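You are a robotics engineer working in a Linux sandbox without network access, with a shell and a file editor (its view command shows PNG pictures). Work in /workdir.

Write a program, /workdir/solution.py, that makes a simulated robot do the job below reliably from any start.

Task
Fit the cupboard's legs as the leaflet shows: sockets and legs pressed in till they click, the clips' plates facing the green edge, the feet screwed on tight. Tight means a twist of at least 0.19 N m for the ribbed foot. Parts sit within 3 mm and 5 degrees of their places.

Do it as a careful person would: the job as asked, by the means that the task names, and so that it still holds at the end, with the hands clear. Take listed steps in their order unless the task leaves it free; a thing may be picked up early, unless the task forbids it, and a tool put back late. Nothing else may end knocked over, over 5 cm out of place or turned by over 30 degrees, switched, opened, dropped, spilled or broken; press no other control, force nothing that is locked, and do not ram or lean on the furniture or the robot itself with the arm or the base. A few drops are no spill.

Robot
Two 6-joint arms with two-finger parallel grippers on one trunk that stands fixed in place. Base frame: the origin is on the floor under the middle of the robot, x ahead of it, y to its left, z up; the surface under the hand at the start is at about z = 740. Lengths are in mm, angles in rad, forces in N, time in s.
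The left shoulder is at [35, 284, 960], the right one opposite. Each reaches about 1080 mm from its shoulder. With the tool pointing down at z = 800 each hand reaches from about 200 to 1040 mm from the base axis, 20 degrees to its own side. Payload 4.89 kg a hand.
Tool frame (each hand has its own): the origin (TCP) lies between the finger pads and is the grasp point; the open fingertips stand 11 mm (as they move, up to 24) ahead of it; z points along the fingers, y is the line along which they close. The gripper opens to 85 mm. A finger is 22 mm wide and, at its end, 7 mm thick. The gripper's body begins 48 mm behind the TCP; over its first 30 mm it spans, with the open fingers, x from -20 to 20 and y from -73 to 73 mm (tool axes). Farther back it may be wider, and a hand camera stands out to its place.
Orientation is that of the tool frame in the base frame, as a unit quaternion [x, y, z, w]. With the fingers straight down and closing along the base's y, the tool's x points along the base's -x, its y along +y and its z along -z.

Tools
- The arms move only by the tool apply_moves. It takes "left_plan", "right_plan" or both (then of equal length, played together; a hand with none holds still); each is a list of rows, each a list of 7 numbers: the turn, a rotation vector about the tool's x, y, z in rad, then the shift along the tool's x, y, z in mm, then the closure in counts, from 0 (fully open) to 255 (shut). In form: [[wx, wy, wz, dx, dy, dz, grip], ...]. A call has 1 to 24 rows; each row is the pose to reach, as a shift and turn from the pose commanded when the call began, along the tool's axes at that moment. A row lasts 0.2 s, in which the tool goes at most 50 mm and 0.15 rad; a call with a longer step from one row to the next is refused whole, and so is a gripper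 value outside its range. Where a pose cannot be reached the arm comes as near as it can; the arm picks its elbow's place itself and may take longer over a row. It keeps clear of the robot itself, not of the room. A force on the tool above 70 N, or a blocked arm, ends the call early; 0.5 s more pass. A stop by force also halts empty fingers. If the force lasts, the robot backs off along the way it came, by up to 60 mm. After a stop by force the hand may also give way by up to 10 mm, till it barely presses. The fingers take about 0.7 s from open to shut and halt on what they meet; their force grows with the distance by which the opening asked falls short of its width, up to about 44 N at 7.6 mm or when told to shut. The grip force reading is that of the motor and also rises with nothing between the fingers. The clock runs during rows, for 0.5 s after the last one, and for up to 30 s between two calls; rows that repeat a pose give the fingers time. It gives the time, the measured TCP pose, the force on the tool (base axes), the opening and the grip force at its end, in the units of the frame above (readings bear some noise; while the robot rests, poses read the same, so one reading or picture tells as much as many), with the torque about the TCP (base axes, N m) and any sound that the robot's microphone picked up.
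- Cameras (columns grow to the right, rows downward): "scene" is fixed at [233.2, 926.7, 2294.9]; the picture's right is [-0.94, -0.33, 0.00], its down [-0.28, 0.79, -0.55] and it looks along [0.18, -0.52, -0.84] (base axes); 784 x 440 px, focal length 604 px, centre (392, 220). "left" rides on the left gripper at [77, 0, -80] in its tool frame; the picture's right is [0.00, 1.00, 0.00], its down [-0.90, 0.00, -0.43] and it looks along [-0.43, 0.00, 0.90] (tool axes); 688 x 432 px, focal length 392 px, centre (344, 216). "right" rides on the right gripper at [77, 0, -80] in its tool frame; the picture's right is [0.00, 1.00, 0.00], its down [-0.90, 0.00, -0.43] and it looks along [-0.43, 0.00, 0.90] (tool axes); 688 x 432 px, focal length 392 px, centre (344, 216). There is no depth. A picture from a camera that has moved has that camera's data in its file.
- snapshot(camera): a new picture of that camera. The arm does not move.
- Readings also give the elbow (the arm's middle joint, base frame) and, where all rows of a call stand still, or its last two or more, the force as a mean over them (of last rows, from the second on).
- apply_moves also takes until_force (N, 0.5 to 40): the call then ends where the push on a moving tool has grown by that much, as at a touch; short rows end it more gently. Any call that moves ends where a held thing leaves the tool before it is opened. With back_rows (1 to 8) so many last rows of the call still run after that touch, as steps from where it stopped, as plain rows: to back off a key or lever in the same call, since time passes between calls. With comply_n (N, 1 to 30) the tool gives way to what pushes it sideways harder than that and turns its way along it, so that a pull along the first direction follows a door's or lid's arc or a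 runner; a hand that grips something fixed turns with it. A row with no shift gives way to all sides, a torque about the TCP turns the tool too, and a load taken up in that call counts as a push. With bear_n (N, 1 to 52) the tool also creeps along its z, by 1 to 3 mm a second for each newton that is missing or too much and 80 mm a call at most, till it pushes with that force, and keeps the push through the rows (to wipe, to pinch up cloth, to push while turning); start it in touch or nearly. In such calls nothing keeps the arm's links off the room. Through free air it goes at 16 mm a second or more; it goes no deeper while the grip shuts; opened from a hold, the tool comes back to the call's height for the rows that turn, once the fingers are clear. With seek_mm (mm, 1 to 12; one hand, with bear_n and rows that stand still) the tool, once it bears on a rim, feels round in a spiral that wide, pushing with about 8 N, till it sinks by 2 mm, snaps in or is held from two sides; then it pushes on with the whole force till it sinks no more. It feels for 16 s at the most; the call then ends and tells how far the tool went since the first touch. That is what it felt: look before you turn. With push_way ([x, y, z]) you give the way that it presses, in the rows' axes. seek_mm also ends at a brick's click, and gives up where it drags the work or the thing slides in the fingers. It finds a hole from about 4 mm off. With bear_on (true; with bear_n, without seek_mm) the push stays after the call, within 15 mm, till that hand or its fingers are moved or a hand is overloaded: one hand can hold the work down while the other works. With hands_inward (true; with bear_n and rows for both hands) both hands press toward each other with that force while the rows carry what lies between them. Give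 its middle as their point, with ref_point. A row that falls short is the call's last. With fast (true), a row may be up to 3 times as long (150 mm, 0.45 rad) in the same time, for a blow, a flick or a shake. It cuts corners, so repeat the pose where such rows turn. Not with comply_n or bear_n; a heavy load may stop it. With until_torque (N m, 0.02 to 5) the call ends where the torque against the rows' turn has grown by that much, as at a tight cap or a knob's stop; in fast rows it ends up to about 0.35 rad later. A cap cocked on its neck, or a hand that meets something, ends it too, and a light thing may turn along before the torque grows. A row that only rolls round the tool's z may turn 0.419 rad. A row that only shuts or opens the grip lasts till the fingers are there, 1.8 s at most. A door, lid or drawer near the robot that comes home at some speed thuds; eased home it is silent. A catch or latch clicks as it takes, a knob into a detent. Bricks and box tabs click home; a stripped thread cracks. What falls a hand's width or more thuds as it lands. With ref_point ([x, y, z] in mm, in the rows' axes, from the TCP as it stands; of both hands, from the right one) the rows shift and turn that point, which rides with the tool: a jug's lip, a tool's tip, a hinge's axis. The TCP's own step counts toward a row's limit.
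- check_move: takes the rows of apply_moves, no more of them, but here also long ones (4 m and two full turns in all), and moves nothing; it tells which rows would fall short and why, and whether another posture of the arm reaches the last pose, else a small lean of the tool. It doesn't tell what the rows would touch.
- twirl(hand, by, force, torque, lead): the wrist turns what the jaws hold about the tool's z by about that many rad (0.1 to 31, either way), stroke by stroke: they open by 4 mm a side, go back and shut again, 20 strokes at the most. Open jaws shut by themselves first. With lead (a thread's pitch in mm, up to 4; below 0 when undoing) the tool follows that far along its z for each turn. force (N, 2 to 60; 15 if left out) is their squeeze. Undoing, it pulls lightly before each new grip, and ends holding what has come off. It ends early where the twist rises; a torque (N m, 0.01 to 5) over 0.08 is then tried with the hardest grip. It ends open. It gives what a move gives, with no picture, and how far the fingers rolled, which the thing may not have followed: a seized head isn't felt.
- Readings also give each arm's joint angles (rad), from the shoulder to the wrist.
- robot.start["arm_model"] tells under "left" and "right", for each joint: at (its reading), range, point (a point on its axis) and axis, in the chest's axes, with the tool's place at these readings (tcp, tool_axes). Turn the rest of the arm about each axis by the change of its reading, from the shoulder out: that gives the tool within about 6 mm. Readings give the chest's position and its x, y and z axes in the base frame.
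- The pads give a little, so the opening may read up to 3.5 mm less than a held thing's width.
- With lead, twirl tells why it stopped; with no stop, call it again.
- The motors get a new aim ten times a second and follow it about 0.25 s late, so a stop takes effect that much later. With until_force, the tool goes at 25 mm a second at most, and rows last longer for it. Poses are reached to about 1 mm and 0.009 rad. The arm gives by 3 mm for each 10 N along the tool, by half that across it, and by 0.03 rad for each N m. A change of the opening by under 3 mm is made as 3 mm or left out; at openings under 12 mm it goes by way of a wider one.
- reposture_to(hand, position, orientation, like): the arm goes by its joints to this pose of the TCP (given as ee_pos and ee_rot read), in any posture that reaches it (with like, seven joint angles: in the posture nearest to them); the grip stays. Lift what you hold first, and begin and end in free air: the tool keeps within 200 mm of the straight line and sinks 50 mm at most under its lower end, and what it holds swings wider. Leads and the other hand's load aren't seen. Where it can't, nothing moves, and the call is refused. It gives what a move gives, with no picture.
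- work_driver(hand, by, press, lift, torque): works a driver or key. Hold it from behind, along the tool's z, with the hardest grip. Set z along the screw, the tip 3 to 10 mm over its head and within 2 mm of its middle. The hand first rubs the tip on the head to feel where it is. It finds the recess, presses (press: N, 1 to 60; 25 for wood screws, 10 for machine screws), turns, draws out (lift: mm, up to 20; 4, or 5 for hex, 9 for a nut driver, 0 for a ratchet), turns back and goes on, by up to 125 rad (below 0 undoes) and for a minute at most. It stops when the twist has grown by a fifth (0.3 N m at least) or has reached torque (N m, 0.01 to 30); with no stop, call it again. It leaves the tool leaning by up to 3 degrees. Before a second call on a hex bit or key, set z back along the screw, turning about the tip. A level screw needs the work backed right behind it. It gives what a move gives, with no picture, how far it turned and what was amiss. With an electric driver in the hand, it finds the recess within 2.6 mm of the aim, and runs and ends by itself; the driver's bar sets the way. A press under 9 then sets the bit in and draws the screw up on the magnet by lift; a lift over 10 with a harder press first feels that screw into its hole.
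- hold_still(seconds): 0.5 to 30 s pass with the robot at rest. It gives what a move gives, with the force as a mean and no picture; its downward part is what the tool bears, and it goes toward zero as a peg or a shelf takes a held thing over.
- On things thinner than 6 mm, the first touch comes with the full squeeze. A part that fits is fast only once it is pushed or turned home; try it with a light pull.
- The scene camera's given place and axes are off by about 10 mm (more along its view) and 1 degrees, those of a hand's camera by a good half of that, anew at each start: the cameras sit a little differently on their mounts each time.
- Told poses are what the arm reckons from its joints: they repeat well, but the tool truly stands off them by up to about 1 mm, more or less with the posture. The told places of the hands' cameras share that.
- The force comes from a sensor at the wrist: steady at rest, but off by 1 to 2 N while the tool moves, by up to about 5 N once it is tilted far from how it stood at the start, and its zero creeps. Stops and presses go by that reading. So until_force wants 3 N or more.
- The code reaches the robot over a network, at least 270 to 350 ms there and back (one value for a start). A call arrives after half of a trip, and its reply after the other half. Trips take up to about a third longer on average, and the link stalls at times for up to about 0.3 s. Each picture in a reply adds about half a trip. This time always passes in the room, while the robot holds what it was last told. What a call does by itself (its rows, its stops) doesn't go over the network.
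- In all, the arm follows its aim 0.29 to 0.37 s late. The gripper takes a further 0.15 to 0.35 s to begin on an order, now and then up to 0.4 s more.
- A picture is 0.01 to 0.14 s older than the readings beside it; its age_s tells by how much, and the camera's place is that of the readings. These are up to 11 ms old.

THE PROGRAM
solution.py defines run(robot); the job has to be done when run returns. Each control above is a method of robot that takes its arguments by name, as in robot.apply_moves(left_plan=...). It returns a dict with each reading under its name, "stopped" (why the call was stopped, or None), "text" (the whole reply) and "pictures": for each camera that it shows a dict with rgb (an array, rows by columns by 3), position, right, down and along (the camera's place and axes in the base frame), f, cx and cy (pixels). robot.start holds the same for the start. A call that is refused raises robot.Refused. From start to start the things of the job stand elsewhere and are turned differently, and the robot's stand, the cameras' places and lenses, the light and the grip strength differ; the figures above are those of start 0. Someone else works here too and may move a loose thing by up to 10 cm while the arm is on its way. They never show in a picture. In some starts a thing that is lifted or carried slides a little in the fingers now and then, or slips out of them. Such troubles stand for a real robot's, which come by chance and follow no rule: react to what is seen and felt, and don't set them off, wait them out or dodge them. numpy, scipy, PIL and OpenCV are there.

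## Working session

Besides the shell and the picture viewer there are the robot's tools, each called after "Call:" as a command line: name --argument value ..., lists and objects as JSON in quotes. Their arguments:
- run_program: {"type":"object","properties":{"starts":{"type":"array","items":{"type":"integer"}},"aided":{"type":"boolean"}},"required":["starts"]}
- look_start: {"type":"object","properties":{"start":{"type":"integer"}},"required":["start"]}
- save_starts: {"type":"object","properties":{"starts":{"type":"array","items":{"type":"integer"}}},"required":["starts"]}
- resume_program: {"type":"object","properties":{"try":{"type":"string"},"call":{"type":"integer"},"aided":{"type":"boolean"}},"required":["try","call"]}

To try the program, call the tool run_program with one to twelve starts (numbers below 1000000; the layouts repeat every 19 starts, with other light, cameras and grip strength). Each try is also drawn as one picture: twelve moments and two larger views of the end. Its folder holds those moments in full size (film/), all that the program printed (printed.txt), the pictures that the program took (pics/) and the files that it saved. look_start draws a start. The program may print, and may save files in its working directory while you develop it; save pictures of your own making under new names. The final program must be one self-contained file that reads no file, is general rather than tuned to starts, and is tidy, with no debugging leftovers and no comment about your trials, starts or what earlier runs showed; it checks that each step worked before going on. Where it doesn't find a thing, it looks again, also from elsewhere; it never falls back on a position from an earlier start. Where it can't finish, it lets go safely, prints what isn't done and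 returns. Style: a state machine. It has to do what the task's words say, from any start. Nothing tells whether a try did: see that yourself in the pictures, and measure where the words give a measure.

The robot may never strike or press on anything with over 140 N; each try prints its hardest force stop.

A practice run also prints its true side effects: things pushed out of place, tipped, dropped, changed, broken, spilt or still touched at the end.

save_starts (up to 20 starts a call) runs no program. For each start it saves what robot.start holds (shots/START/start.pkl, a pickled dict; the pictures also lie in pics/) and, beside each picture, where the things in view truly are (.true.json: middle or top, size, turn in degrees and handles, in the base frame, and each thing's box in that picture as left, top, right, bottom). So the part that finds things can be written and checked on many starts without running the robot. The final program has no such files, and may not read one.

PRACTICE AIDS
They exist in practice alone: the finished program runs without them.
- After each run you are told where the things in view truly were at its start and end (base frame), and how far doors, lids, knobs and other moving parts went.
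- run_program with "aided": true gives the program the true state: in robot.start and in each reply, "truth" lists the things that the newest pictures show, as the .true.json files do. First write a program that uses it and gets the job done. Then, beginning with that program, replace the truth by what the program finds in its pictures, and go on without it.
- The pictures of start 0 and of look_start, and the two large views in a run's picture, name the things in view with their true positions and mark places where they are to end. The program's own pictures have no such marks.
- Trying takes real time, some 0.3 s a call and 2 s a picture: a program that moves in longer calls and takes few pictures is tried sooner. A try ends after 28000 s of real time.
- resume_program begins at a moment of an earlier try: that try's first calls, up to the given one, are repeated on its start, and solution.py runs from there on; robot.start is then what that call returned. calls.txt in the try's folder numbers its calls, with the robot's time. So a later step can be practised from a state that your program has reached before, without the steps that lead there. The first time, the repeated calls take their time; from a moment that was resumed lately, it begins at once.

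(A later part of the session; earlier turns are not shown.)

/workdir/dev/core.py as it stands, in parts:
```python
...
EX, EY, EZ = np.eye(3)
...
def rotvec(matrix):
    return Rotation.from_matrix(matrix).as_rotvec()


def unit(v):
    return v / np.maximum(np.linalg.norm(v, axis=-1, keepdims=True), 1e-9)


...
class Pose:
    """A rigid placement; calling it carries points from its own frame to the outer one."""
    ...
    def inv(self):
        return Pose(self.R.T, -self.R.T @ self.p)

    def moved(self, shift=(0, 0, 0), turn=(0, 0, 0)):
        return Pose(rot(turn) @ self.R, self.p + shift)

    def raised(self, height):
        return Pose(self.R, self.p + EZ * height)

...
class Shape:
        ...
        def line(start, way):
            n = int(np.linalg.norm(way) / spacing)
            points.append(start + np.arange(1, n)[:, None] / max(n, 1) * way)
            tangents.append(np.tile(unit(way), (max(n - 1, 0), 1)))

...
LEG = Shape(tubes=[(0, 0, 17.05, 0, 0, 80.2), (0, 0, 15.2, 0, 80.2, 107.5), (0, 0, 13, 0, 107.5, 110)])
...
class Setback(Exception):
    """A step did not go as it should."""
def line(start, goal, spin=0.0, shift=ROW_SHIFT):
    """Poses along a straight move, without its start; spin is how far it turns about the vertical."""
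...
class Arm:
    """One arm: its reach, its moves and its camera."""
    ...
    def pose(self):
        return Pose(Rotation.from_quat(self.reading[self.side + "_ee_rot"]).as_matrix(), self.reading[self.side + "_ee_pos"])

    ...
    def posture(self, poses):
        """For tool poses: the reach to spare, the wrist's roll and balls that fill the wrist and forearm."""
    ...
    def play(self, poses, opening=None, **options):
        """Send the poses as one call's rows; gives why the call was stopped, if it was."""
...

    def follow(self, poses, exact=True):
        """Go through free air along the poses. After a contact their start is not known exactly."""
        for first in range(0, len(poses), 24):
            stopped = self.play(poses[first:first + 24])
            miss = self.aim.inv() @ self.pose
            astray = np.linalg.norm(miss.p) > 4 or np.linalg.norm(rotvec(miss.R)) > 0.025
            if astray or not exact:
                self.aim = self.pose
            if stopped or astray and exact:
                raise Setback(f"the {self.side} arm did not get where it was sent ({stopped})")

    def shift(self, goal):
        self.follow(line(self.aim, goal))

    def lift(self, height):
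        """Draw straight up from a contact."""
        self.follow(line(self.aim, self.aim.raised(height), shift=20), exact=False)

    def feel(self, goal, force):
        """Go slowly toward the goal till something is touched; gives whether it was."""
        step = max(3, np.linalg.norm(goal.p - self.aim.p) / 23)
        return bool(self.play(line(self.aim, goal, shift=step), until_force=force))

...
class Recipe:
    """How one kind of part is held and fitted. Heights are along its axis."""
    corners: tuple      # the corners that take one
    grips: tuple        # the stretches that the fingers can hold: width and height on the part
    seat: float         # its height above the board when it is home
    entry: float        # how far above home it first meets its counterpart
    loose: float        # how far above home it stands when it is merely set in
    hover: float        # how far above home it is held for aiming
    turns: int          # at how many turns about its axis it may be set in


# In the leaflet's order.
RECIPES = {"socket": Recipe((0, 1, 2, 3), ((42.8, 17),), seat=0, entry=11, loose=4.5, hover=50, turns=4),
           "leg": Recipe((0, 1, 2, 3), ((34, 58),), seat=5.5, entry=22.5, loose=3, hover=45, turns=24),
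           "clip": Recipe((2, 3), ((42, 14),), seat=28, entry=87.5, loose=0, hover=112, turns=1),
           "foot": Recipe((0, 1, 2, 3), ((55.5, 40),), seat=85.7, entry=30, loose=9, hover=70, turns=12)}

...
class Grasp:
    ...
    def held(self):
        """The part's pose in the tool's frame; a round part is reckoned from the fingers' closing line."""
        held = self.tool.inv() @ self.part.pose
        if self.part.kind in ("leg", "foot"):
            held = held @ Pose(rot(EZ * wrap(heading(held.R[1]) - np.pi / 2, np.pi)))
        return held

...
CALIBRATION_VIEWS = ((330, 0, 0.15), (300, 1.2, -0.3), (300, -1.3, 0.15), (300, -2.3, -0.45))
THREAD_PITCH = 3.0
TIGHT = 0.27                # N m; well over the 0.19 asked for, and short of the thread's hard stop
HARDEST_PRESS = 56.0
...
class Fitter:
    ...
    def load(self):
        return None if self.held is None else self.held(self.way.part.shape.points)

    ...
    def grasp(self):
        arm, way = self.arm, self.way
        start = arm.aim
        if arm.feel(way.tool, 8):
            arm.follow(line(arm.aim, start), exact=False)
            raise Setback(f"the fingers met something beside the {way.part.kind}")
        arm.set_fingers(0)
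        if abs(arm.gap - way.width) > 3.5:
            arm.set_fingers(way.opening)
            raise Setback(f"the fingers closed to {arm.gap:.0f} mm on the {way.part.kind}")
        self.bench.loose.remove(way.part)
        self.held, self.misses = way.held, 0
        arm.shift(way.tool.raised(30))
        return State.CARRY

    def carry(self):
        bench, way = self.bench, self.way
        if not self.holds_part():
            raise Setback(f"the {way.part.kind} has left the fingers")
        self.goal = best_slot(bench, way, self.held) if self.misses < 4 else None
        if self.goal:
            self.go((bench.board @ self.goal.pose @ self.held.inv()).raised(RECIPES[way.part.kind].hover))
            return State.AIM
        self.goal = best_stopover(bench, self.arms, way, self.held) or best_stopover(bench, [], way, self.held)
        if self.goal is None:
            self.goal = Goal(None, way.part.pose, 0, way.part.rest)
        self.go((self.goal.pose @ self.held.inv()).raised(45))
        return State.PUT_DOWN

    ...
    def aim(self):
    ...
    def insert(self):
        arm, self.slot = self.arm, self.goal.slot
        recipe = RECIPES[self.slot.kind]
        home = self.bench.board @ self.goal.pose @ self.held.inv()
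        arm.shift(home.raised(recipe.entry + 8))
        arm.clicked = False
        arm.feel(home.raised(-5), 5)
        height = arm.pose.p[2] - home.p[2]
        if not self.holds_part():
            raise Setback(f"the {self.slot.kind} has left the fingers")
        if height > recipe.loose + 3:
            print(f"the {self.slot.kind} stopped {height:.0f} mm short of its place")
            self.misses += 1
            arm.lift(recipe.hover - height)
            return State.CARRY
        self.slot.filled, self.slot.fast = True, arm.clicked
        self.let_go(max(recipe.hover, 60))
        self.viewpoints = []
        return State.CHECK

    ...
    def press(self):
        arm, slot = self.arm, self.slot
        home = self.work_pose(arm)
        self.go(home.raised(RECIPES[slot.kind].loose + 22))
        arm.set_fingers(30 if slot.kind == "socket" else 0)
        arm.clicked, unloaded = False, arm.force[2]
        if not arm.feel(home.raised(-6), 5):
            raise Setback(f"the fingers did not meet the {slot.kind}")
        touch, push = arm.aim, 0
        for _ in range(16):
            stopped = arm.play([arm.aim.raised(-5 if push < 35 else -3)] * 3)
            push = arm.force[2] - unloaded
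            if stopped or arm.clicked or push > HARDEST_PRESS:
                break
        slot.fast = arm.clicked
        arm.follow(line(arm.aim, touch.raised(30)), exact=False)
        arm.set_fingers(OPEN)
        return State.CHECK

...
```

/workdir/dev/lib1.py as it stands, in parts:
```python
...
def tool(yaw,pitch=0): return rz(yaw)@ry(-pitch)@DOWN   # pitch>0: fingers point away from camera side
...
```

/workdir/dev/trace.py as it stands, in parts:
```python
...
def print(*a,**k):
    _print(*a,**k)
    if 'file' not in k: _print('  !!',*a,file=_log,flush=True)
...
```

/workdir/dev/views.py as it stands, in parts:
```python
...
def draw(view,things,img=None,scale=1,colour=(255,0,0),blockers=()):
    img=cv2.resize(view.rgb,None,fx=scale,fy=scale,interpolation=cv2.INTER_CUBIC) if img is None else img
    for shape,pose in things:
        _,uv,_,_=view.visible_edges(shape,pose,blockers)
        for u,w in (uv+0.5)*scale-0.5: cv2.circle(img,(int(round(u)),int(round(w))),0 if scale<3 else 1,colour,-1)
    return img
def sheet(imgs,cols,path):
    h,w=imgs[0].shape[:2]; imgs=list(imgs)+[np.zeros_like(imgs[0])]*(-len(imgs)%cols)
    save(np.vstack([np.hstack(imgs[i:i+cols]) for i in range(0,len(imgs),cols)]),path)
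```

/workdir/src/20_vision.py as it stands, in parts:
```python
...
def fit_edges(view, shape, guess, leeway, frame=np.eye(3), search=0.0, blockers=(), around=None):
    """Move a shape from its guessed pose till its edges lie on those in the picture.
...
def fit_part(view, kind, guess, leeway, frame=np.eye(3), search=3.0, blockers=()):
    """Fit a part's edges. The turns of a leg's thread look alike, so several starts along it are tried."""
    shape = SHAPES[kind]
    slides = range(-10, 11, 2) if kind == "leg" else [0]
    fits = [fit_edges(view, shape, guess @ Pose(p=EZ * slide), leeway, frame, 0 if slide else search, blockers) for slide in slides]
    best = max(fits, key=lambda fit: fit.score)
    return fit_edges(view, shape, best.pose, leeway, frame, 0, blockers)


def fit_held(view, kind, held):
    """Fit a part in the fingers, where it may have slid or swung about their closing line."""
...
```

View /workdir/runs/019_start19/film.png

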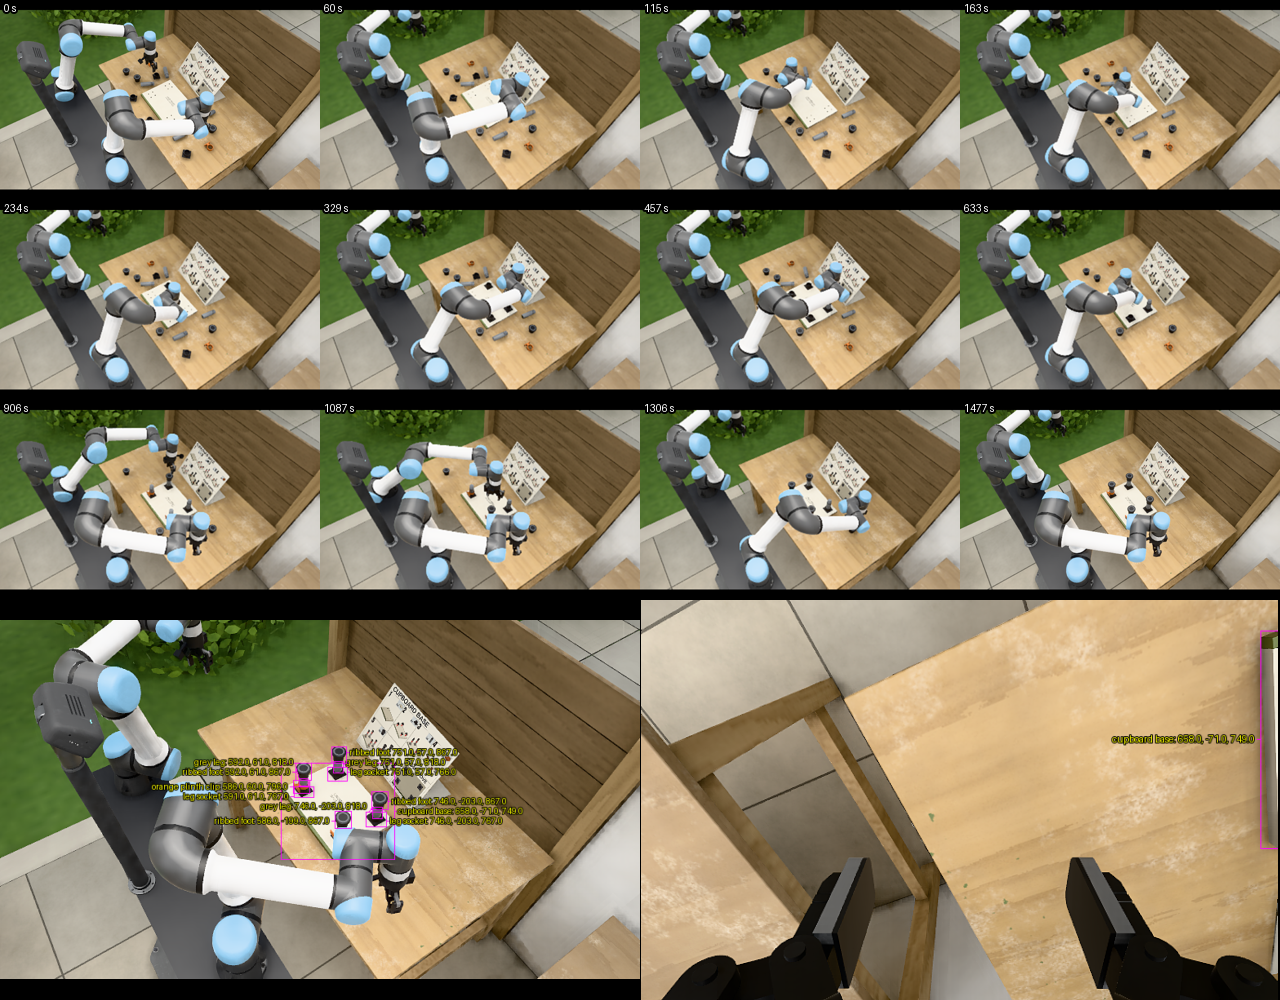

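```bash
cd /workdir && grep -v "look [0-9]" runs/019_start19/trace.txt | cut -c1-200 | sed -n 171,520p | grep -v "CHOOSE\|APPROACH\|CARRY\|GRASP"
```

```text
       held leg shift [ 0.2  0.2 -0.2] turn [-0.3 -0.2 -0. ] score 0.78 [ 748.4 -202.3  862.3]  | truth grey leg [747.0, -203.0, 863.0] yaw -166.0 tilt 1
       board True [-0.3 -0.3  0. ] -0.08
[414s #197] INSERT right
       apply_moves [ 739.6 -204.7  850.8] F [-1.  -0.8 -2.1] tw 0.02 gap 34.0 []
  !! the leg stopped 20 mm short of its place
[421s #201] AIM right
       held leg shift [-0.1  0.   0. ] turn [-0.  -0.1 -0. ] score 0.84 [ 748.7 -202.1  862.4]  | truth grey leg [747.0, -203.0, 863.0] yaw -166.0 tilt 1
       board True [0.1 0.1 0. ] -0.07
[421s #202] INSERT right
       apply_moves [ 738.4 -204.9  851.6] F [-1.  -0.5 -1.9] tw -0.01 gap 34.0 []
  !! the leg stopped 21 mm short of its place
[428s #206] AIM right
       held leg shift [-0.  0.  0.] turn [-0.  -0.1 -0. ] score 0.84 [ 748.6 -202.3  862.5]  | truth grey leg [747.0, -203.0, 863.0] yaw -166.0 tilt 1
       board True [-1.1 -0.6  0. ] -0.11
[428s #207] INSERT right
       apply_moves [ 738.5 -204.9  832.7] F [-1.1 -0.1  0. ] tw -0.03 gap 34.0 []
[437s #211] CHECK right
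       board True [-2.  -0.7  0. ] -0.13
       slot leg [130.  80.] [ 0.  -0.3  1.1] yaw -0.0 ax [  0.4  -0.3 100. ]  | truth grey leg [746.0, -203.0, 819.0] yaw -166.0 tilt 0
[440s #213] PRESS right
       apply_moves [ 746.6 -202.8  898. ] F [-1.1 -0.9  0.9] tw -0.02 gap 0.0 []
       apply_moves [ 747.1 -202.7  897.9] F [-1.9 -1.   9.6] tw -0.02 gap 0.0 []
       apply_moves [ 747.3 -203.1  897.8] F [-2.2 -0.6 18.8] tw -0.02 gap 0.0 []
       apply_moves [ 747.2 -202.5  897.6] F [-2.9 -0.9 28.9] tw -0.03 gap 0.0 []
       apply_moves [ 747.  -202.5  896.7] F [-5.5 -1.5 37.2] tw -0.03 gap 0.0 ['heard: snap']
[457s #222] CHECK right
       board True [ 0.3 -0.1  0. ] 0.01
       slot leg [130.  80.] [-0.1 -0.2 -1.4] yaw -0.0 ax [ -0.4  -0.5 100. ]  | truth grey leg [747.0, -203.0, 818.0] yaw -166.0 tilt 0
     leg lying [626.5 175.1 758.3] left lean 40 open 54 cost 2.5 cpu 0.9
       apply_moves [636.8 168.  769.3] F [-2.1  1.6 -0.7] tw 0.12 gap 54.5 []
[490s #232] AIM left
       held leg shift [-1.3  0.1 -1.6] turn [-0.1 -1.3 -0. ] score 0.81 [751.2  54.9 867.9]  | truth grey leg [751.0, 55.0, 864.0] yaw 164.0 tilt 0
       board True [1.7 0.5 0. ] -0.18
[490s #233] INSERT left
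       apply_moves [741.3  60.2 833.4] F [ 1.1 -1.1  1.1] tw 0.08 gap 34.0 []
[499s #237] CHECK left
       board True [ 0.2 -0.1  0. ] 0.14
       slot leg [-130.   80.] [0.3 0.3 2.4] yaw 0.0 ax [ -0.7   0.  100. ]  | truth grey leg [752.0, 57.0, 820.0] yaw 164.0 tilt 1
[502s #239] PRESS left
       apply_moves [753.6  57.4 898.8] F [-0.3  0.9  1.8] tw 0.01 gap 0.0 []
       apply_moves [753.8  57.3 898.7] F [-1.   1.2 10.1] tw 0.0 gap 0.0 []
       apply_moves [754.   56.9 898.5] F [-2.4  1.4 19.7] tw 0.01 gap 0.0 []
       apply_moves [753.4  56.6 897.7] F [-3.4  1.7 27.8] tw 0.0 gap 0.0 []
       apply_moves [753.3  56.6 896.8] F [-6.2  3.2 35. ] tw 0.0 gap 0.0 ['heard: snap']
[520s #248] CHECK left
       board True [0.  0.4 0. ] 0.06
       slot leg [-130.   80.] [-0.1  0.2 -0.5] yaw -0.0 ax [ -0.1   0.2 100. ]  | truth grey leg [752.0, 57.0, 818.0] yaw 164.0 tilt 0
     leg lying [823.1 196.3 756. ] left lean 0 open 54 cost 1.4 cpu 0.3
       apply_moves [822.1 193.2 770.5] F [0.1 0.7 0.4] tw 0.0 gap 54.5 []
[543s #257] PUT_DOWN left
       held leg shift [-0.4  0.   0.3] turn [ 0.1 -0.2  0. ] score 0.57 [616.9 -70.4 821.5]  | truth grey leg [615.0, -70.0, 820.0] yaw 86.0 tilt 90
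       apply_moves [612.6 -68.6 788.7] F [0.5 0.7 1.1] tw 0.02 gap 33.6 []
     leg lying [616.  -69.6 776.4] left lean 52 open 54 cost 3.3 cpu 0.3
     leg lying [618.4 -68.3 775.6] left lean 40 open 54 cost 3.5 cpu 0.3
       apply_moves [607.  -62.4 786.7] F [ 1.3 -0.4  0.8] tw -0.05 gap 54.0 []
[574s #271] AIM left
       held leg shift [ 0.2 -0.  -0.5] turn [-0.2  0.1  0. ] score 0.75 [593.8  61.4 865.3]  | truth grey leg [592.0, 61.0, 865.0] yaw 38.0 tilt 0
       board True [ 0.4 -0.2  0. ] -0.01
[574s #272] INSERT left
       apply_moves [602.5  65.9 861.1] F [-0.1  0.6  0.1] tw 0.14 gap 33.6 []
       apply_moves [602.8  66.  831.2] F [0.1 0.6 0.6] tw 0.16 gap 33.6 []
       apply_moves [602.8  66.  831.3] F [-0.1  0.6  0.3] tw 0.15 gap 48.0 []
       apply_moves [602.7  65.9 891.4] F [-0.2  0.6 -0.3] tw 0.15 gap 48.0 []
[583s #276] CHECK left
       board True [-0.3 -0.4  0. ] -0.04
       slot leg [-130.  -80.] [0.3 0.  0.1] yaw 0.0 ax [ -0.3   0.3 100. ]  | truth grey leg [592.0, 60.0, 819.0] yaw 38.0 tilt 0
[586s #278] PRESS left
       apply_moves [593.6  60.1 898.5] F [-0.5  0.3  1.3] tw -0.01 gap 0.0 []
       apply_moves [594.   59.8 898.3] F [-1.1  0.7 11.4] tw -0.01 gap 0.0 []
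       apply_moves [594.   59.8 898.1] F [-1.9  0.8 21.5] tw -0.01 gap 0.0 []
       apply_moves [593.9  60.1 897. ] F [-4.   2.4 31.2] tw 0.0 gap 0.0 ['heard: snap']
[603s #286] CHECK left
       board True [0. 0. 0.] -0.02
       slot leg [-130.  -80.] [-0.2 -0.1 -1.4] yaw 0.0 ax [  1.   -0.1 100. ]  | truth grey leg [592.0, 60.0, 818.0] yaw 38.0 tilt 0
     leg lying [ 850.  -321.2  756.2] right lean 0 open 54 cost 1.3 cpu 0.1
       apply_moves [ 853.4 -321.   769.5] F [-1.   0.3 -0.3] tw -0.02 gap 54.5 []
[633s #296] PUT_DOWN right
       held leg shift [-1.   0.3  1.6] turn [-0. -0.  0.] score 0.77 [616.3 -69.2 817.8]  | truth grey leg [616.0, -69.0, 819.0] yaw 100.0 tilt 90
       apply_moves [618.  -69.6 787.9] F [-1.1 -0.2  0. ] tw -0.02 gap 33.6 []
     leg lying [615.9 -70.2 774. ] right lean 40 open 54 cost 3.0 cpu 0.2
       apply_moves [653.3 -59.8 861.2] F [ 0.5 -0.7  0.8] tw -0.13 gap 54.0 []
       apply_moves [626.1 -65.5 785.2] F [1.  0.6 1.2] tw -0.03 gap 54.0 []
       apply_moves [626.4 -65.3 815. ] F [ 0.2 -0.5  0.7] tw -0.14 gap 33.6 []
[659s #308] AIM right
       held leg shift [-7.9  0.3 -2.9] turn [-0.3  2.9  0.1] score 0.66 [ 591.2 -199.6  870.8]  | truth grey leg [589.0, -200.0, 864.0] yaw -176.0 tilt 0
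       board True [0.  0.2 0. ] -0.06
[662s #310] AIM right
       held leg shift [ 6.4 -0.   3.6] turn [ 0.2 -3.8  0.1] score 0.85 [ 587.  -199.9  854.8]  | truth grey leg [586.0, -200.0, 855.0] yaw 169.0 tilt 3
       board True [ 0.  -0.1  0. ] -0.01
[664s #312] AIM right
       held leg shift [ 0.8 -0.1 -1.2] turn [ 0.1 -1.7  0. ] score 0.87 [ 587.4 -199.8  862.5]  | truth grey leg [588.0, -200.0, 862.0] yaw -176.0 tilt 1
       board True [-0.3  0.2  0. ] -0.00
[664s #313] INSERT right
       apply_moves [ 578.8 -201.5  834.1] F [ 0.   0.3 -1.9] tw 0.01 gap 33.6 []
       apply_moves [ 577.9 -202.1  894.5] F [-1.4  0.9 -1.3] tw -0.17 gap 48.0 []
[672s #317] CHECK right
       board True [-1.5 -0.1  0. ] 0.14
       slot leg [130. -80.] [-0.3  0.2  3. ] yaw -0.0 ax [ -0.1  -0.2 100. ]  | truth grey leg [587.0, -199.0, 820.0] yaw -176.0 tilt 1
[676s #319] PRESS right
       apply_moves [ 587.2 -199.3  899. ] F [-1.3 -0.8  0.9] tw -0.03 gap 0.0 []
       apply_moves [ 587.6 -199.1  898.8] F [-2.2 -1.1 10.7] tw -0.03 gap 0.0 []
       apply_moves [ 587.4 -199.1  898.1] F [-3.3 -2.  19.9] tw -0.03 gap 0.0 []
       apply_moves [ 587.3 -199.7  896.8] F [-6.6 -2.  29. ] tw -0.03 gap 0.0 ['heard: snap']
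[692s #327] CHECK right
       board True [-0.3 -0.1  0. ] -0.01
       slot leg [130. -80.] [-0.1 -0.1 -1.5] yaw -0.0 ax [ -0.6  -0.4 100. ]  | truth grey leg [587.0, -200.0, 818.0] yaw -176.0 tilt 0
     clip upright [ 681.4 -528.1  749. ] right lean 40 open 62 cost 5.4 cpu 0.4
       apply_moves [ 705.6 -562.4  872.8] F [-1.2 -0.6  0.7] tw -0.2 gap 62.4 []
       apply_moves [ 706.  -562.3  842.4] F [-1.1  0.2  1.2] tw -0.16 gap 62.4 []
       apply_moves [ 688.3 -542.9  767. ] F [-1.9 -0.1  0.7] tw -0.2 gap 62.4 []
       apply_moves [ 688.3 -542.7  767. ] F [-1.8  0.2  0.4] tw -0.18 gap 40.7 []
       apply_moves [ 688.2 -542.4  796.9] F [-1.  -0.3  0.3] tw -0.19 gap 40.7 []
       apply_moves [ 594.1 -191.7  923.8] F [ 0.8 -0.9  0.9] tw -0.18 gap 40.7 []
[720s #337] AIM right
       held clip shift [0.8 0.3 1.2] turn [-0.3 -0.2  0.6] score 0.87 [ 577.8 -200.6  906.2]  | truth orange plinth clip [578.0, -200.0, 907.0] yaw -91.0 tilt 0
       board True [-0.  -0.3  0. ] -0.09
[720s #338] INSERT right
       apply_moves [ 595.4 -191.5  908.4] F [ 0.7 -1.7  1.2] tw -0.21 gap 40.7 []
       apply_moves [ 595.8 -191.4  813.3] F [ 1.3 -1.2  1.6] tw -0.19 gap 40.7 []
       apply_moves [ 595.8 -191.5  813.3] F [ 0.8 -1.1  0.2] tw -0.17 gap 56.4 []
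       apply_moves [ 595.3 -191.5  925.1] F [ 0.7 -0.5  1.1] tw -0.13 gap 56.4 []
[731s #342] CHECK right
       board True [0.1 0.6 0. ] 0.07
       slot clip [130. -80.] [ 0.5  0.1 -0.1] yaw -0.3 ax [ -0.5  -0.5 100. ]  | truth orange plinth clip [580.0, -200.0, 796.0] yaw -91.0 tilt 0
     clip upright [779.8 358.7 749.2] left lean 40 open 62 cost 6.4 cpu 0.2
       apply_moves [796.1 366.5 768.8] F [0.9 0.4 1.2] tw 0.03 gap 62.0 []
[759s #352] AIM left
       held clip shift [0.1 0.  0.9] turn [-0.1 -0.6  0.3] score 0.92 [584.6  60.6 910.3]  | truth orange plinth clip [583.0, 60.0, 908.0] yaw -91.0 tilt 0
       board True [2.3 0.2 0. ] 0.06
[759s #353] INSERT left
       apply_moves [602.2  68.6 815.5] F [1.  0.4 2.3] tw 0.02 gap 40.5 []
[771s #357] CHECK left
       board True [-0.2 -0.4  0. ] -0.03
       slot clip [-130.  -80.] [0.5 0.4 0.6] yaw -0.4 ax [ -0.2  -0.7 100. ]  | truth orange plinth clip [586.0, 60.0, 796.0] yaw -91.0 tilt 0
     foot upright [583.2 263.6 764.1] left lean 0 open 76 cost -0.6 cpu 1.0
       apply_moves [583.  263.3 790.1] F [0.  0.7 0.7] tw 0.02 gap 75.6 []
[793s #366] AIM left
       held foot shift [0.7 0.  0. ] turn [-0.2 -0.1 -0. ] score 0.94 [753.2  57.5 937.4]  | truth ribbed foot [751.0, 57.0, 936.0] yaw -84.0 tilt 0
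       board True [-0.1  0.2  0. ] -0.05
[793s #367] INSERT left
       apply_moves [753.   57.1 903.4] F [-0.1  0.2  1.4] tw 0.03 gap 55.2 []
[802s #371] CHECK left
       board True [-0.5  0.2  0. ] 0.07
       slot foot [-130.   80.] [0.  0.1 9.1] yaw -0.0 ax [  0.2   0.3 100. ]  | truth ribbed foot [752.0, 57.0, 876.0] yaw -84.0 tilt 0
[803s #373] SCREW left
       apply_moves [752.7  57.4 903.5] F [0.4 0.7 0.8] tw 0.02 gap 72.4 []
       twirl [752.1  57.5 898.6] F [0.3 0.1 0.9] tw 0.01 gap 69.2 ['fingers rolled: 12.008']
       twirl [752.5  58.  897.4] F [0.  0.6 0.8] tw 0.0 gap 68.7 ['fingers rolled: 5.445', 'stopped: the twist at the wrist rose to the torque asked for']
       apply_moves [752.6  57.5 907. ] F [-0.3  1.   0.7] tw -0.02 gap 68.7 ['left hand out of reach, approached as far as the arm can: row 11 (row 11: joint 6 at its e']
  !! screw: the left arm did not get where it was sent (None)
[904s #379] RECOVER left
[906s #380] SEARCH left
     [('foot', 'u', [457.0, -252.0], 1.84), ('foot', 'u', [782.0, -438.0], 1.67), ('foot', 'u', [545.0, 376.0], 1.86)] [670.5 -70.9 759.4] yaw -91.1 ax [  0.   0. 100.] [908.1 -36.  739. ] yaw -97.1 a
[909s #383] CHECK left
       board True [0.1 0.1 0. ] 0.00
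       slot foot [-130.   80.] [-0.3 -0.   0.8] yaw -0.0 ax [ -0.2  -0.1 100. ]  | truth ribbed foot [751.0, 58.0, 867.0] yaw -61.0 tilt 0
[919s #386] TIGHTEN left
       apply_moves [752.6  57.3 894.9] F [-0.2  0.9  1.6] tw 0.02 gap 72.0 []
       apply_moves [752.6  57.4 895.3] F [-0.3  0.6  3.7] tw 0.21 gap 56.0 []
       apply_moves [752.6  57.4 895.3] F [-0.4  1.   3.9] tw 0.26 gap 56.0 []
       apply_moves [752.6  57.4 895.3] F [0.2 0.7 3.7] tw 0.29 gap 56.0 []
       apply_moves [752.6  57.3 895.2] F [-0.3  0.4  3.5] tw 0.32 gap 56.0 []
[940s #396] CHECK left
       board True [ 0.3 -0.3  0. ] -0.03
       slot foot [-130.   80.] [ 0.  -0.   0.6] yaw -0.0 ax [ -0.1  -0.1 100. ]  | truth ribbed foot [751.0, 57.0, 867.0] yaw -75.0 tilt 0
     foot upright [ 456.7 -252.5  761.9] left lean 0 open 76 cost -0.6 cpu 0.6
       apply_moves [ 457.6 -252.   790.6] F [-0.2  0.9  1.1] tw 0.01 gap 76.0 []
[966s #405] AIM left
       held foot shift [-0.3  0.1  0.7] turn [ 0.1 -0.1  0. ] score 0.95 [ 588.7 -199.1  937.1]  | truth ribbed foot [587.0, -199.0, 936.0] yaw -16.0 tilt 0
       board True [-0.   0.2  0. ] -0.00
[966s #406] INSERT left
       apply_moves [ 586.7 -199.5  904.1] F [0.  0.6 1.8] tw 0.04 gap 55.2 []
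[974s #410] CHECK left
       board True [-0.4 -0.   0. ] 0.02
       slot foot [130. -80.] [-0.  -0.1  9.5] yaw -0.0 ax [  0.3   0.2 100. ]  | truth ribbed foot [586.0, -199.0, 876.0] yaw -16.0 tilt 0
[976s #412] SCREW left
       apply_moves [ 587.5 -199.6  903.9] F [0.  0.7 1. ] tw 0.01 gap 72.8 []
       twirl [ 587.  -199.1  899.8] F [-0.1  0.8  0.7] tw 0.01 gap 68.7 ['fingers rolled: 12.008']
       twirl [ 587.2 -199.8  898.4] F [0.  0.8 1. ] tw 0.0 gap 68.0 ['fingers rolled: 6.301', 'stopped: the twist at the wrist rose to the torque asked for']
[1083s #418] CHECK left
       board True [ 0.4 -0.2  0. ] -0.06
       slot foot [130. -80.] [ 0.4 -0.2  0.3] yaw -0.0 ax [  0.1   0.1 100. ]  | truth ribbed foot [586.0, -200.0, 867.0] yaw 2.0 tilt 0
[1087s #420] TIGHTEN left
       apply_moves [ 587.5 -199.7  894.2] F [0.1 0.9 1.4] tw 0.01 gap 72.0 []
       apply_moves [ 587.4 -199.9  894.6] F [-1.   0.4  1.2] tw 0.25 gap 55.6 []
       apply_moves [ 587.5 -199.7  894.6] F [-1.6 -1.6  1.2] tw 0.32 gap 55.6 []
[1106s #428] CHECK left
       board True [-0.9 -0.2  0. ] 0.01
       slot foot [130. -80.] [-0.1  0.6  0.6] yaw 0.0 ax [ -0.1   0.3 100. ]  | truth ribbed foot [587.0, -199.0, 867.0] yaw -6.0 tilt 0
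     foot upright [544.7 376.5 764.2] left lean 0 open 76 cost -0.2 cpu 0.3
       apply_moves [543.6 376.3 789.9] F [-0.3  0.7  1.1] tw 0.02 gap 76.0 []
[1132s #437] AIM left
       held foot shift [-0.   0.1 -0.4] turn [-0.  -0.4 -0. ] score 0.96 [593.3  61.3 938.4]  | truth ribbed foot [592.0, 61.0, 937.0] yaw -6.0 tilt 0
       board True [0.7 0.4 0. ] -0.00
[1132s #438] INSERT left
       apply_moves [592.7  60.3 903.2] F [-0.5  0.7  2.4] tw 0.0 gap 55.6 []
[1142s #442] CHECK left
       board True [-0.1  0.1  0. ] -0.02
       slot foot [-130.  -80.] [0.  0.1 9.6] yaw -0.0 ax [  0.3   0.3 100. ]  | truth ribbed foot [592.0, 61.0, 876.0] yaw -6.0 tilt 0
[1144s #444] SCREW left
       apply_moves [592.6  60.5 904. ] F [-0.3  0.4  1.2] tw 0.02 gap 72.8 []
       twirl [591.8  60.2 900.6] F [0.  0.4 1. ] tw 0.02 gap 67.6 ['fingers rolled: 12.008']
       twirl [592.6  59.4 898.3] F [-0.3  0.8  0.8] tw 0.0 gap 68.0 ['fingers rolled: 5.445', 'stopped: the twist at the wrist rose to the torque asked for']
       apply_moves [592.1  57.5 908.3] F [-0.3  1.   0.8] tw -0.02 gap 68.0 ['left hand out of reach, approached as far as the arm can: row 12 (row 12: joint 6 at its e']
  !! screw: the left arm did not get where it was sent (None)
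[1243s #450] RECOVER left
[1245s #451] SEARCH left
     [('foot', 'u', [782.0, -438.0], 1.67)] [670.5 -70.8 759.4] yaw -91.2 ax [  0.   0. 100.] [908.1 -36.  739. ] yaw -97.1 ax [-81.   10.2  57.8]
[1258s #455] CHECK left
       board True [ 0.3 -0.2  0. ] 0.04
       slot foot [-130.  -80.] [0.2 0.1 0.6] yaw 0.0 ax [  0.    0.3 100. ]  | truth ribbed foot [592.0, 61.0, 868.0] yaw 17.0 tilt 0
[1269s #458] TIGHTEN left
       apply_moves [593.1  60.5 894.7] F [-0.6  0.7  1.5] tw 0.02 gap 72.0 []
       apply_moves [593.1  60.4 895. ] F [-0.3  0.9  3.8] tw 0.2 gap 54.7 []
       apply_moves [593.1  60.4 895. ] F [-0.4  0.6  3.9] tw 0.24 gap 54.7 []
       apply_moves [593.1  60.4 895. ] F [-0.9  0.7  4. ] tw 0.27 gap 54.7 []
       apply_moves [593.1  60.4 895. ] F [-0.4  0.8  3.7] tw 0.33 gap 54.7 []
[1291s #468] CHECK left
       board True [-0.2 -0.   0. ] -0.06
       slot foot [-130.  -80.] [-0.1  0.4  0.9] yaw -0.0 ax [  0.1   0.3 100. ]  | truth ribbed foot [592.0, 61.0, 867.0] yaw 3.0 tilt 0
     foot upright [ 781.8 -437.7  761.8] right lean 0 open 76 cost -0.7 cpu 0.1
       apply_moves [ 781.8 -437.5  788.8] F [-0.5 -1.5  0.7] tw -0.04 gap 75.6 []
[1318s #478] AIM right
       held foot shift [-1.2  0.3  0.5] turn [ 0.1 -0.3  0. ] score 0.91 [ 749.1 -201.8  935.3]  | truth ribbed foot [749.0, -202.0, 937.0] yaw 143.0 tilt 0
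       board True [-1.7  0.   0. ] -0.01
[1318s #479] INSERT right
       apply_moves [ 745.8 -202.3  902. ] F [-0.3 -1.7  0.3] tw -0.03 gap 55.2 []
[1327s #483] CHECK right
       board True [-0.1 -0.4  0. ] -0.03
       slot foot [130.  80.] [-0.2 -0.1  9.6] yaw 0.0 ax [ -0.3   0.5 100. ]  | truth ribbed foot [746.0, -202.0, 876.0] yaw 143.0 tilt 0
[1329s #485] SCREW right
       apply_moves [ 746.  -202.9  901.5] F [ 0.  -1.2 -0.3] tw -0.04 gap 72.4 []
       twirl [ 746.3 -202.6  898.2] F [-0.7 -1.  -0.3] tw -0.04 gap 68.5 ['fingers rolled: 12.008']
       twirl [ 746.1 -202.4  896.3] F [-0.5 -0.5  0. ] tw -0.06 gap 68.7 ['fingers rolled: 6.301', 'stopped: the twist at the wrist rose to the torque asked for']
[1437s #491] CHECK right
       board True [-0.3  0.1  0. ] 0.01
       slot foot [130.  80.] [-0.3 -0.2  0.7] yaw -0.0 ax [  0.1   0.2 100. ]  | truth ribbed foot [746.0, -203.0, 867.0] yaw 163.0 tilt 0
[1441s #493] TIGHTEN right
       apply_moves [ 745.8 -202.5  892.6] F [-0.6 -1.1 -0.4] tw -0.04 gap 72.8 []
       apply_moves [ 745.8 -202.5  892.8] F [-0.5 -1.1 -0.1] tw 0.21 gap 55.6 []
       apply_moves [ 745.8 -202.5  892.8] F [-0.5 -1.9 -0.1] tw 0.24 gap 55.6 []
[1460s #501] CHECK right
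       board True [0. 0. 0.] -0.00
       slot foot [130.  80.] [0.3 0.3 0.1] yaw 0.0 ax [ -0.1   0.1 100. ]  | truth ribbed foot [746.0, -203.0, 867.0] yaw 154.0 tilt 0
[1464s #503] INSPECT right
[1464s #503] CHECK right
       board True [ 0.1 -0.3  0. ] 0.01
       slot clip [-130.  -80.] [-0.1  0.7  0.3] yaw 0.3 ax [  0.2  -0.2 100. ]  | truth orange plinth clip [586.0, 60.0, 796.0] yaw -91.0 tilt 0
[1468s #505] CHECK right
       board True [-0.  -0.3  0. ] 0.01
       slot clip [130. -80.] [-0.1  0.4 -0.1] yaw -0.1 ax [  0.3  -0.1 100. ]  | truth orange plinth clip [580.0, -199.0, 796.0] yaw -91.0 tilt 0
[1471s #507] FINISH right
  !! all parts are fitted
```

```bash
cd /workdir && ls -l --time-style=full-iso runs/019_start19 | head; ls -l --time-style=full-iso runs/019_start19/pics | sed -n '2p;$p'; nproc; free -g | head -2; grep -n "659s" -A3 runs/019_start19/trace.txt | cut -c1-150; python3 - <<'EOF'
import pickle
s=pickle.load(open('shots/19/start.pkl','rb'))
for side in('left','right'):
    m=s['arm_model'][side]; print(m['at'],m['range'],s[side+'_joint angles'])
EOF
```

```text
total 45252
-rw-r--r-- 1 agent agent    11795 1970-01-01 00:00:00.000000000 +0000 calls.txt
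drwxr-xr-x 2 agent agent     4096 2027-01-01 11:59:35.251806793 +0000 film
-rw-r--r-- 1 agent agent  1736729 1970-01-01 00:00:00.000000000 +0000 film.png
drwxr-xr-x 2 agent agent    12288 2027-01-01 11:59:05.744157153 +0000 pics
-rw-r--r-- 1 agent agent      717 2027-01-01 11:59:08.435805511 +0000 printed.txt
-rw-r--r-- 1 agent agent    80949 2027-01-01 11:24:36.256338220 +0000 solution.py
-rw-r--r-- 1 agent agent    33881 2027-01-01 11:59:08.435805511 +0000 trace.txt
-rw-r--r-- 1 agent agent 44439176 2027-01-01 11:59:08.463805513 +0000 views.pkl
-rw-r--r-- 1 agent agent    194 1970-01-01 00:00:00.000000000 +0000 000_left.json
-rw-r--r-- 1 agent agent 481426 1970-01-01 00:00:00.000000000 +0000 563_right.png
2
               total        used        free      shared  buff/cache   available
Mem:               3           0           3           0           0           3
341:[659s #308] AIM right
342-       look 63 miss [-0.3 -0.9 -0.3]
343-       held leg shift [-7.9  0.3 -2.9] turn [-0.3  2.9  0.1] score 0.66 [ 591.2 -199.6  870.8]  | truth grey leg [589.0, -200.0, 864.0] yaw -176.0
344-       board True [0.  0.2 0. ] -0.06
345:[659s #309] CARRY right
346-[662s #310] AIM right
347-       look 64 miss [ 0.5 -0.5  0. ]
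348-       held leg shift [ 6.4 -0.   3.6] turn [ 0.2 -3.8  0.1] score 0.85 [ 587.  -199.9  854.8]  | truth grey leg [586.0, -200.0, 855.0] yaw 169.0 
[0.25918, 0.36024, 0.0, 1.53083, 1.89141, 1.5694, 0.26023] [[-2.96706, 2.96706], [-1.65806, 1.95477], [0.0, 0.0], [0.03491, 2.86234], [-1.15192, 4.76475], [-2.96706, 2.96706], [-3.05433, 3.05433]] [0.258, 0.36, 0.0, 1.531, 1.892, 1.569, 0.26]
[-0.28309, 0.18466, 0.0, 1.78634, 1.97065, 1.57062, -0.28292] [[-2.96706, 2.96706], [-1.65806, 1.95477], [0.0, 0.0], [0.03491, 2.86234], [-1.15192, 4.76475], [-2.96706, 2.96706], [-3.05433, 3.05433]] [-0.283, 0.185, 0.0, 1.785, 1.97, 1.571, -0.283]
```

```bash
cd /workdir && cat > /tmp/a.py <<'EOF'
import sys; sys.path.insert(0,'/workdir/dev')
from views import *
V=load('019')
import pickle
imgs=[]
for k,v in enumerate(V):
    if v.held is None or not v.truth: continue
    c=(v.tool@v.held)(LEG.middle)
    t=min(v.truth,key=lambda t:np.linalg.norm(np.array(t['centre'])-c))
    if t['name']!='grey leg': continue
    f=fit_held(v,'leg',v.held)
    print(k,v.info['side'],'fit-truth',f.pose(LEG.middle)-t['centre'],'guess-truth',c-t['centre'],round(f.score,2), f.pose.axis)
    if k in(63,64):
        guess=v.tool@v.held
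        across = unit(np.cross(v.tool.R[:, 1], guess.axis)); frame = np.stack([across, np.cross(guess.axis, across), guess.axis], 1)
        for s in range(-10,11,1):
            g=fit_edges(v,LEG,guess@Pose(p=EZ*s),(3, 1, 3, 0.008, 0.04, 0.02),frame); print('    ',s,g.pose(LEG.middle)-t['centre'],round(g.score,2))
        imgs.append(draw(v,[(LEG,f.pose)],scale=1))
sheet(imgs,2,'/tmp/a.png')
EOF
python3 /tmp/a.py
```

```text
43 right fit-truth [ 1.    0.32 -0.47] guess-truth [-0.27 -0.2  -1.09] 0.82 [-0.01 -0.01  1.  ]
44 right fit-truth [ 1.44  0.66 -0.69] guess-truth [ 1.72  0.57 -0.7 ] 0.78 [-0.01  0.01  1.  ]
45 right fit-truth [ 1.67  0.94 -0.57] guess-truth [ 1.59  0.91 -0.61] 0.84 [ 0.   -0.01  1.  ]
46 right fit-truth [ 1.57  0.65 -0.54] guess-truth [ 1.55  0.64 -0.53] 0.84 [-0. -0.  1.]
50 left fit-truth [ 0.25 -0.08  3.86] guess-truth [ 0.57 -0.25  1.86] 0.81 [-0.02  0.01  1.  ]
54 left fit-truth [ 1.94 -0.42  1.47] guess-truth [ 1.58 -0.24  1.8 ] 0.57 [-0.87  0.5   0.  ]
57 left fit-truth [1.81 0.35 0.31] guess-truth [ 1.53  0.25 -0.16] 0.75 [-0. -0.  1.]
61 right fit-truth [ 0.31 -0.25 -1.22] guess-truth [-0.62 -0.8   0.4 ] 0.77 [0.97 0.26 0.  ]
63 right fit-truth [2.2  0.44 6.77] guess-truth [-0.51 -0.58 -1.13] 0.66 [0.05 0.02 1.  ]
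     -10 [  0.9   -0.23 -11.03] 0.47
     -9 [  0.61  -0.15 -10.11] 0.43
     -8 [ 0.84 -0.25 -8.54] 0.48
     -7 [ 0.73 -0.26 -8.44] 0.5
     -6 [ 0.54 -0.19 -6.84] 0.47
     -5 [ 0.37 -0.27 -6.22] 0.43
     -4 [ 0.36 -0.33 -5.9 ] 0.45
     -3 [ 0.31 -0.26 -3.81] 0.47
     -2 [ 0.36 -0.28 -3.52] 0.48
     -1 [ 0.89 -0.01 -2.09] 0.56
     0 [-0.12 -0.23 -0.31] 0.86
     1 [ 0.4  -0.1   0.62] 0.68
     2 [ 0.51 -0.08  0.66] 0.69
     3 [-0.21 -0.39  1.55] 0.69
     4 [1.69 0.11 3.75] 0.63
     5 [1.71 0.12 3.74] 0.62
     6 [-0.77 -0.42  4.6 ] 0.68
     7 [1.67 0.24 6.73] 0.7
     8 [1.72 0.25 6.74] 0.71
     9 [-0.06 -0.36  7.33] 0.62
     10 [1.54 0.23 9.75] 0.63
64 right fit-truth [ 1.02  0.14 -0.22] guess-truth [2.04 0.1  7.04] 0.85 [-0.06 -0.    1.  ]
     -10 [ 2.66  0.31 -2.51] 0.73
     -9 [ 1.9   0.24 -0.52] 0.78
     -8 [ 1.98  0.24 -0.47] 0.83
     -7 [ 2.2   0.24 -0.38] 0.84
     -6 [2.84 0.08 1.14] 0.75
     -5 [2.54 0.18 1.86] 0.71
     -4 [3.13 0.35 3.17] 0.7
     -3 [2.6  0.   4.18] 0.68
     -2 [2.5  0.25 4.92] 0.66
     -1 [ 2.33 -0.02  6.05] 0.64
     0 [2.64 0.1  7.24] 0.7
     1 [3.21 0.23 8.05] 0.65
     2 [1.95 0.16 9.11] 0.53
     3 [ 2.28  0.05 10.27] 0.68
     4 [ 2.67  0.02 11.06] 0.58
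     5 [ 2.64  0.06 11.07] 0.55
     6 [ 2.2   0.01 13.15] 0.51
     7 [ 2.37 -0.   13.18] 0.51
     8 [ 3.04  0.11 13.53] 0.52
     9 [ 2.39  0.17 14.15] 0.43
     10 [ 2.85  0.24 14.69] 0.46
65 right fit-truth [-0.59  0.17  0.46] guess-truth [0.78 0.64 0.21] 0.87 [-0.03 -0.01  1.  ]
```

View /tmp/a.png

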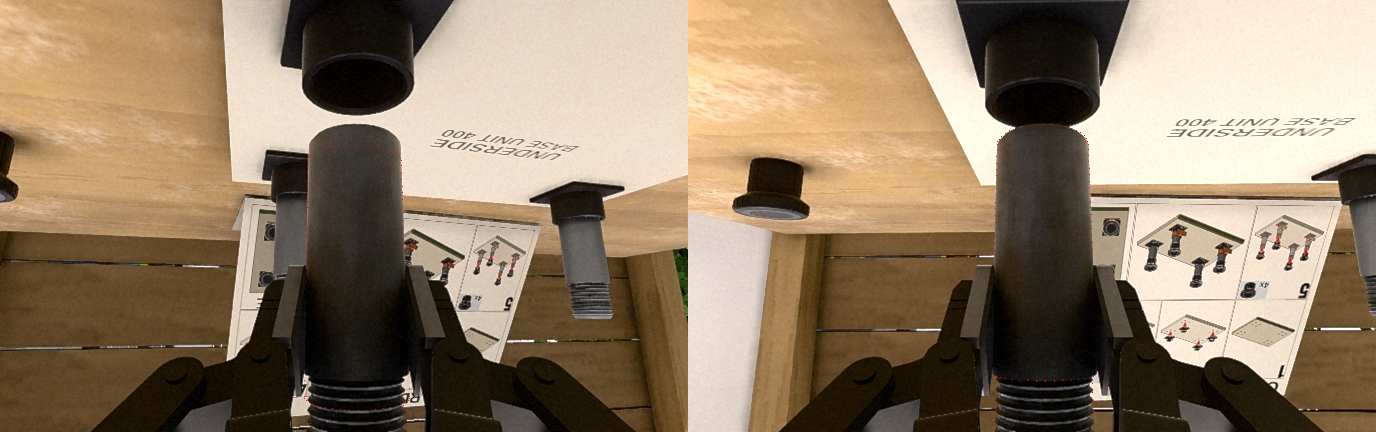

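```bash
cd /workdir && cat > dev/ed.py <<'EOF'
def sub(path,a,b):
    path={'g':'src/10_geometry.py','v':'src/20_vision.py','a':'src/30_arm.py','b':'src/40_bench.py','p':'src/50_plan.py','m':'src/60_machine.py','t':'dev/trace.py'}.get(path,path)
    path='/workdir/'+path
    s=open(path).read(); assert s.count(a)==1,(path,s.count(a),a); open(path,'w').write(s.replace(a,b))
EOF
python3 - <<'EOF'
import sys; sys.path.insert(0,'/workdir/dev')
from ed import sub
sub('v','''    slides = range(-10, 11, 2) if kind == "leg" else [0]
    fits = [fit_edges(view, shape, guess @ Pose(p=EZ * slide), leeway, frame, 0 if slide else search, blockers) for slide in slides]
''','''    starts = [(0, search)] + [(slide, 0) for slide in (range(-10, 11) if kind == "leg" else [0])]
    fits = [fit_edges(view, shape, guess @ Pose(p=EZ * slide), leeway, frame, wide, blockers) for slide, wide in starts]
''')
sub('b','''    turns: int          # at how many turns about its axis it may be set in
''','''    turns: int          # at how many turns about its axis it may be set in
    push: float         # the force with which it is set in
''')
sub('b','seat=0, entry=11, loose=4.5, hover=50, turns=4)','seat=0, entry=11, loose=5, hover=50, turns=4, push=28)')
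sub('b','seat=5.5, entry=22.5, loose=3, hover=45, turns=24)','seat=5, entry=23, loose=4, hover=45, turns=24, push=14)')
sub('b','loose=0, hover=112, turns=1)','loose=0, hover=112, turns=1, push=9)')
sub('b','loose=9, hover=70, turns=12)','loose=9, hover=70, turns=12, push=6)')
sub('m','''        home = self.bench.board @ self.goal.pose @ self.held.inv()
        arm.shift(home.raised(recipe.entry + 8))
        arm.clicked = False
        arm.feel(home.raised(-5), 5)
''','''        home = self.bench.board @ self.goal.pose @ self.held.inv()
        home = home.moved(unit(np.cross(home.R[:, 1], EZ)) * RETRY_OFFSETS[self.misses])
        arm.shift(home.raised(recipe.entry + 8))
        arm.clicked = False
        arm.feel(home.raised(-3 - recipe.push / STIFFNESS), recipe.push)
''')
sub('m',"if self.misses < 4 else None","if self.misses < len(RETRY_OFFSETS) else None")
sub('m','''THREAD_PITCH = 3.0
''','''RETRY_OFFSETS = (0, 1.2, -1.2, 0)   # along the camera's view, which is the least certain direction
STIFFNESS = 1.9             # of the arm, in N per mm
THREAD_PITCH = 3.0
''')
sub('m','''        arm.follow(line(arm.aim, touch.raised(30)), exact=False)
''','''        arm.draw_back(touch.raised(30))
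''')
sub('m','''            arm.follow(line(arm.aim, start), exact=False)
''','''            arm.draw_back(start)
''')
sub('a','''    def follow(self, poses, exact=True):
        """Go through free air along the poses. After a contact their start is not known exactly."""
        for first in range(0, len(poses), 24):
            stopped = self.play(poses[first:first + 24])
            miss = self.aim.inv() @ self.pose
            astray = np.linalg.norm(miss.p) > 4 or np.linalg.norm(rotvec(miss.R)) > 0.025
            if astray or not exact:
                self.aim = self.pose
            if stopped or astray and exact:
                raise Setback(f"the {self.side} arm did not get where it was sent ({stopped})")
''','''    def follow(self, poses):
        """Go through free air along the poses."""
        for first in range(0, len(poses), 24):
            stopped = self.play(poses[first:first + 24])
            miss = self.aim.inv() @ self.pose
            if stopped or np.linalg.norm(miss.p) > 4 or np.linalg.norm(rotvec(miss.R)) > 0.025:
                self.aim = self.pose
                raise Setback(f"the {self.side} arm did not get where it was sent ({stopped or 'it fell short'})")
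''')
sub('a','''    def lift(self, height):
        """Draw straight up from a contact."""
        self.follow(line(self.aim, self.aim.raised(height), shift=20), exact=False)
''','''    def draw_back(self, goal):
        """Leave a contact, which has bent the arm off its aim and whose end may stop the move."""
        for _ in range(2):
            stopped = self.play(line(self.aim, goal, shift=20))
            self.aim = self.pose
            if not stopped:
                return
        raise Setback(f"the {self.side} arm can't draw back ({stopped})")

    def lift(self, height):
        self.draw_back(self.aim.raised(height))
''')
EOF
bash dev/build.sh dev/trace.py; python3 - <<'EOF'
import sys,pickle; sys.path.insert(0,'/workdir/dev')
from core import *
class R: start=pickle.load(open('/workdir/shots/19/start.pkl','rb'))
for s in('left','right'):
    a=Arm(R,s); print(a.posture([a.aim,a.aim.moved(turn=EZ*0.5)])[1],R.start[s+'_joint angles'][6])
EOF
python3 /tmp/a.py | grep fit-
```

```text
[0.26079713 0.76098565] 0.26
[0.28283841 0.78283841] -0.283
43 right fit-truth [ 0.76  0.39 -0.44] guess-truth [-0.27 -0.2  -1.09] 0.8 [-0.02 -0.01  1.  ]
44 right fit-truth [ 1.44  0.66 -0.69] guess-truth [ 1.72  0.57 -0.7 ] 0.78 [-0.01  0.01  1.  ]
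45 right fit-truth [ 1.67  0.94 -0.57] guess-truth [ 1.59  0.91 -0.61] 0.82 [ 0.   -0.01  1.  ]
46 right fit-truth [ 1.6   0.66 -0.54] guess-truth [ 1.55  0.64 -0.53] 0.81 [-0. -0.  1.]
50 left fit-truth [ 2.36 -0.75  2.  ] guess-truth [ 0.57 -0.25  1.86] 0.83 [-0.01  0.    1.  ]
54 left fit-truth [ 1.94 -0.42  1.47] guess-truth [ 1.58 -0.24  1.8 ] 0.57 [-0.87  0.5   0.  ]
57 left fit-truth [1.81 0.35 0.31] guess-truth [ 1.53  0.25 -0.16] 0.75 [-0. -0.  1.]
61 right fit-truth [ 0.31 -0.25 -1.23] guess-truth [-0.62 -0.8   0.4 ] 0.76 [0.97 0.26 0.  ]
63 right fit-truth [-0.87 -0.25 -0.14] guess-truth [-0.51 -0.58 -1.13] 0.86 [-0.05 -0.01  1.  ]
64 right fit-truth [ 1.67  0.21 -0.3 ] guess-truth [2.04 0.1  7.04] 0.77 [-0.05 -0.    1.  ]
65 right fit-truth [-0.59  0.17  0.46] guess-truth [0.78 0.64 0.21] 0.87 [-0.03 -0.01  1.  ]
```

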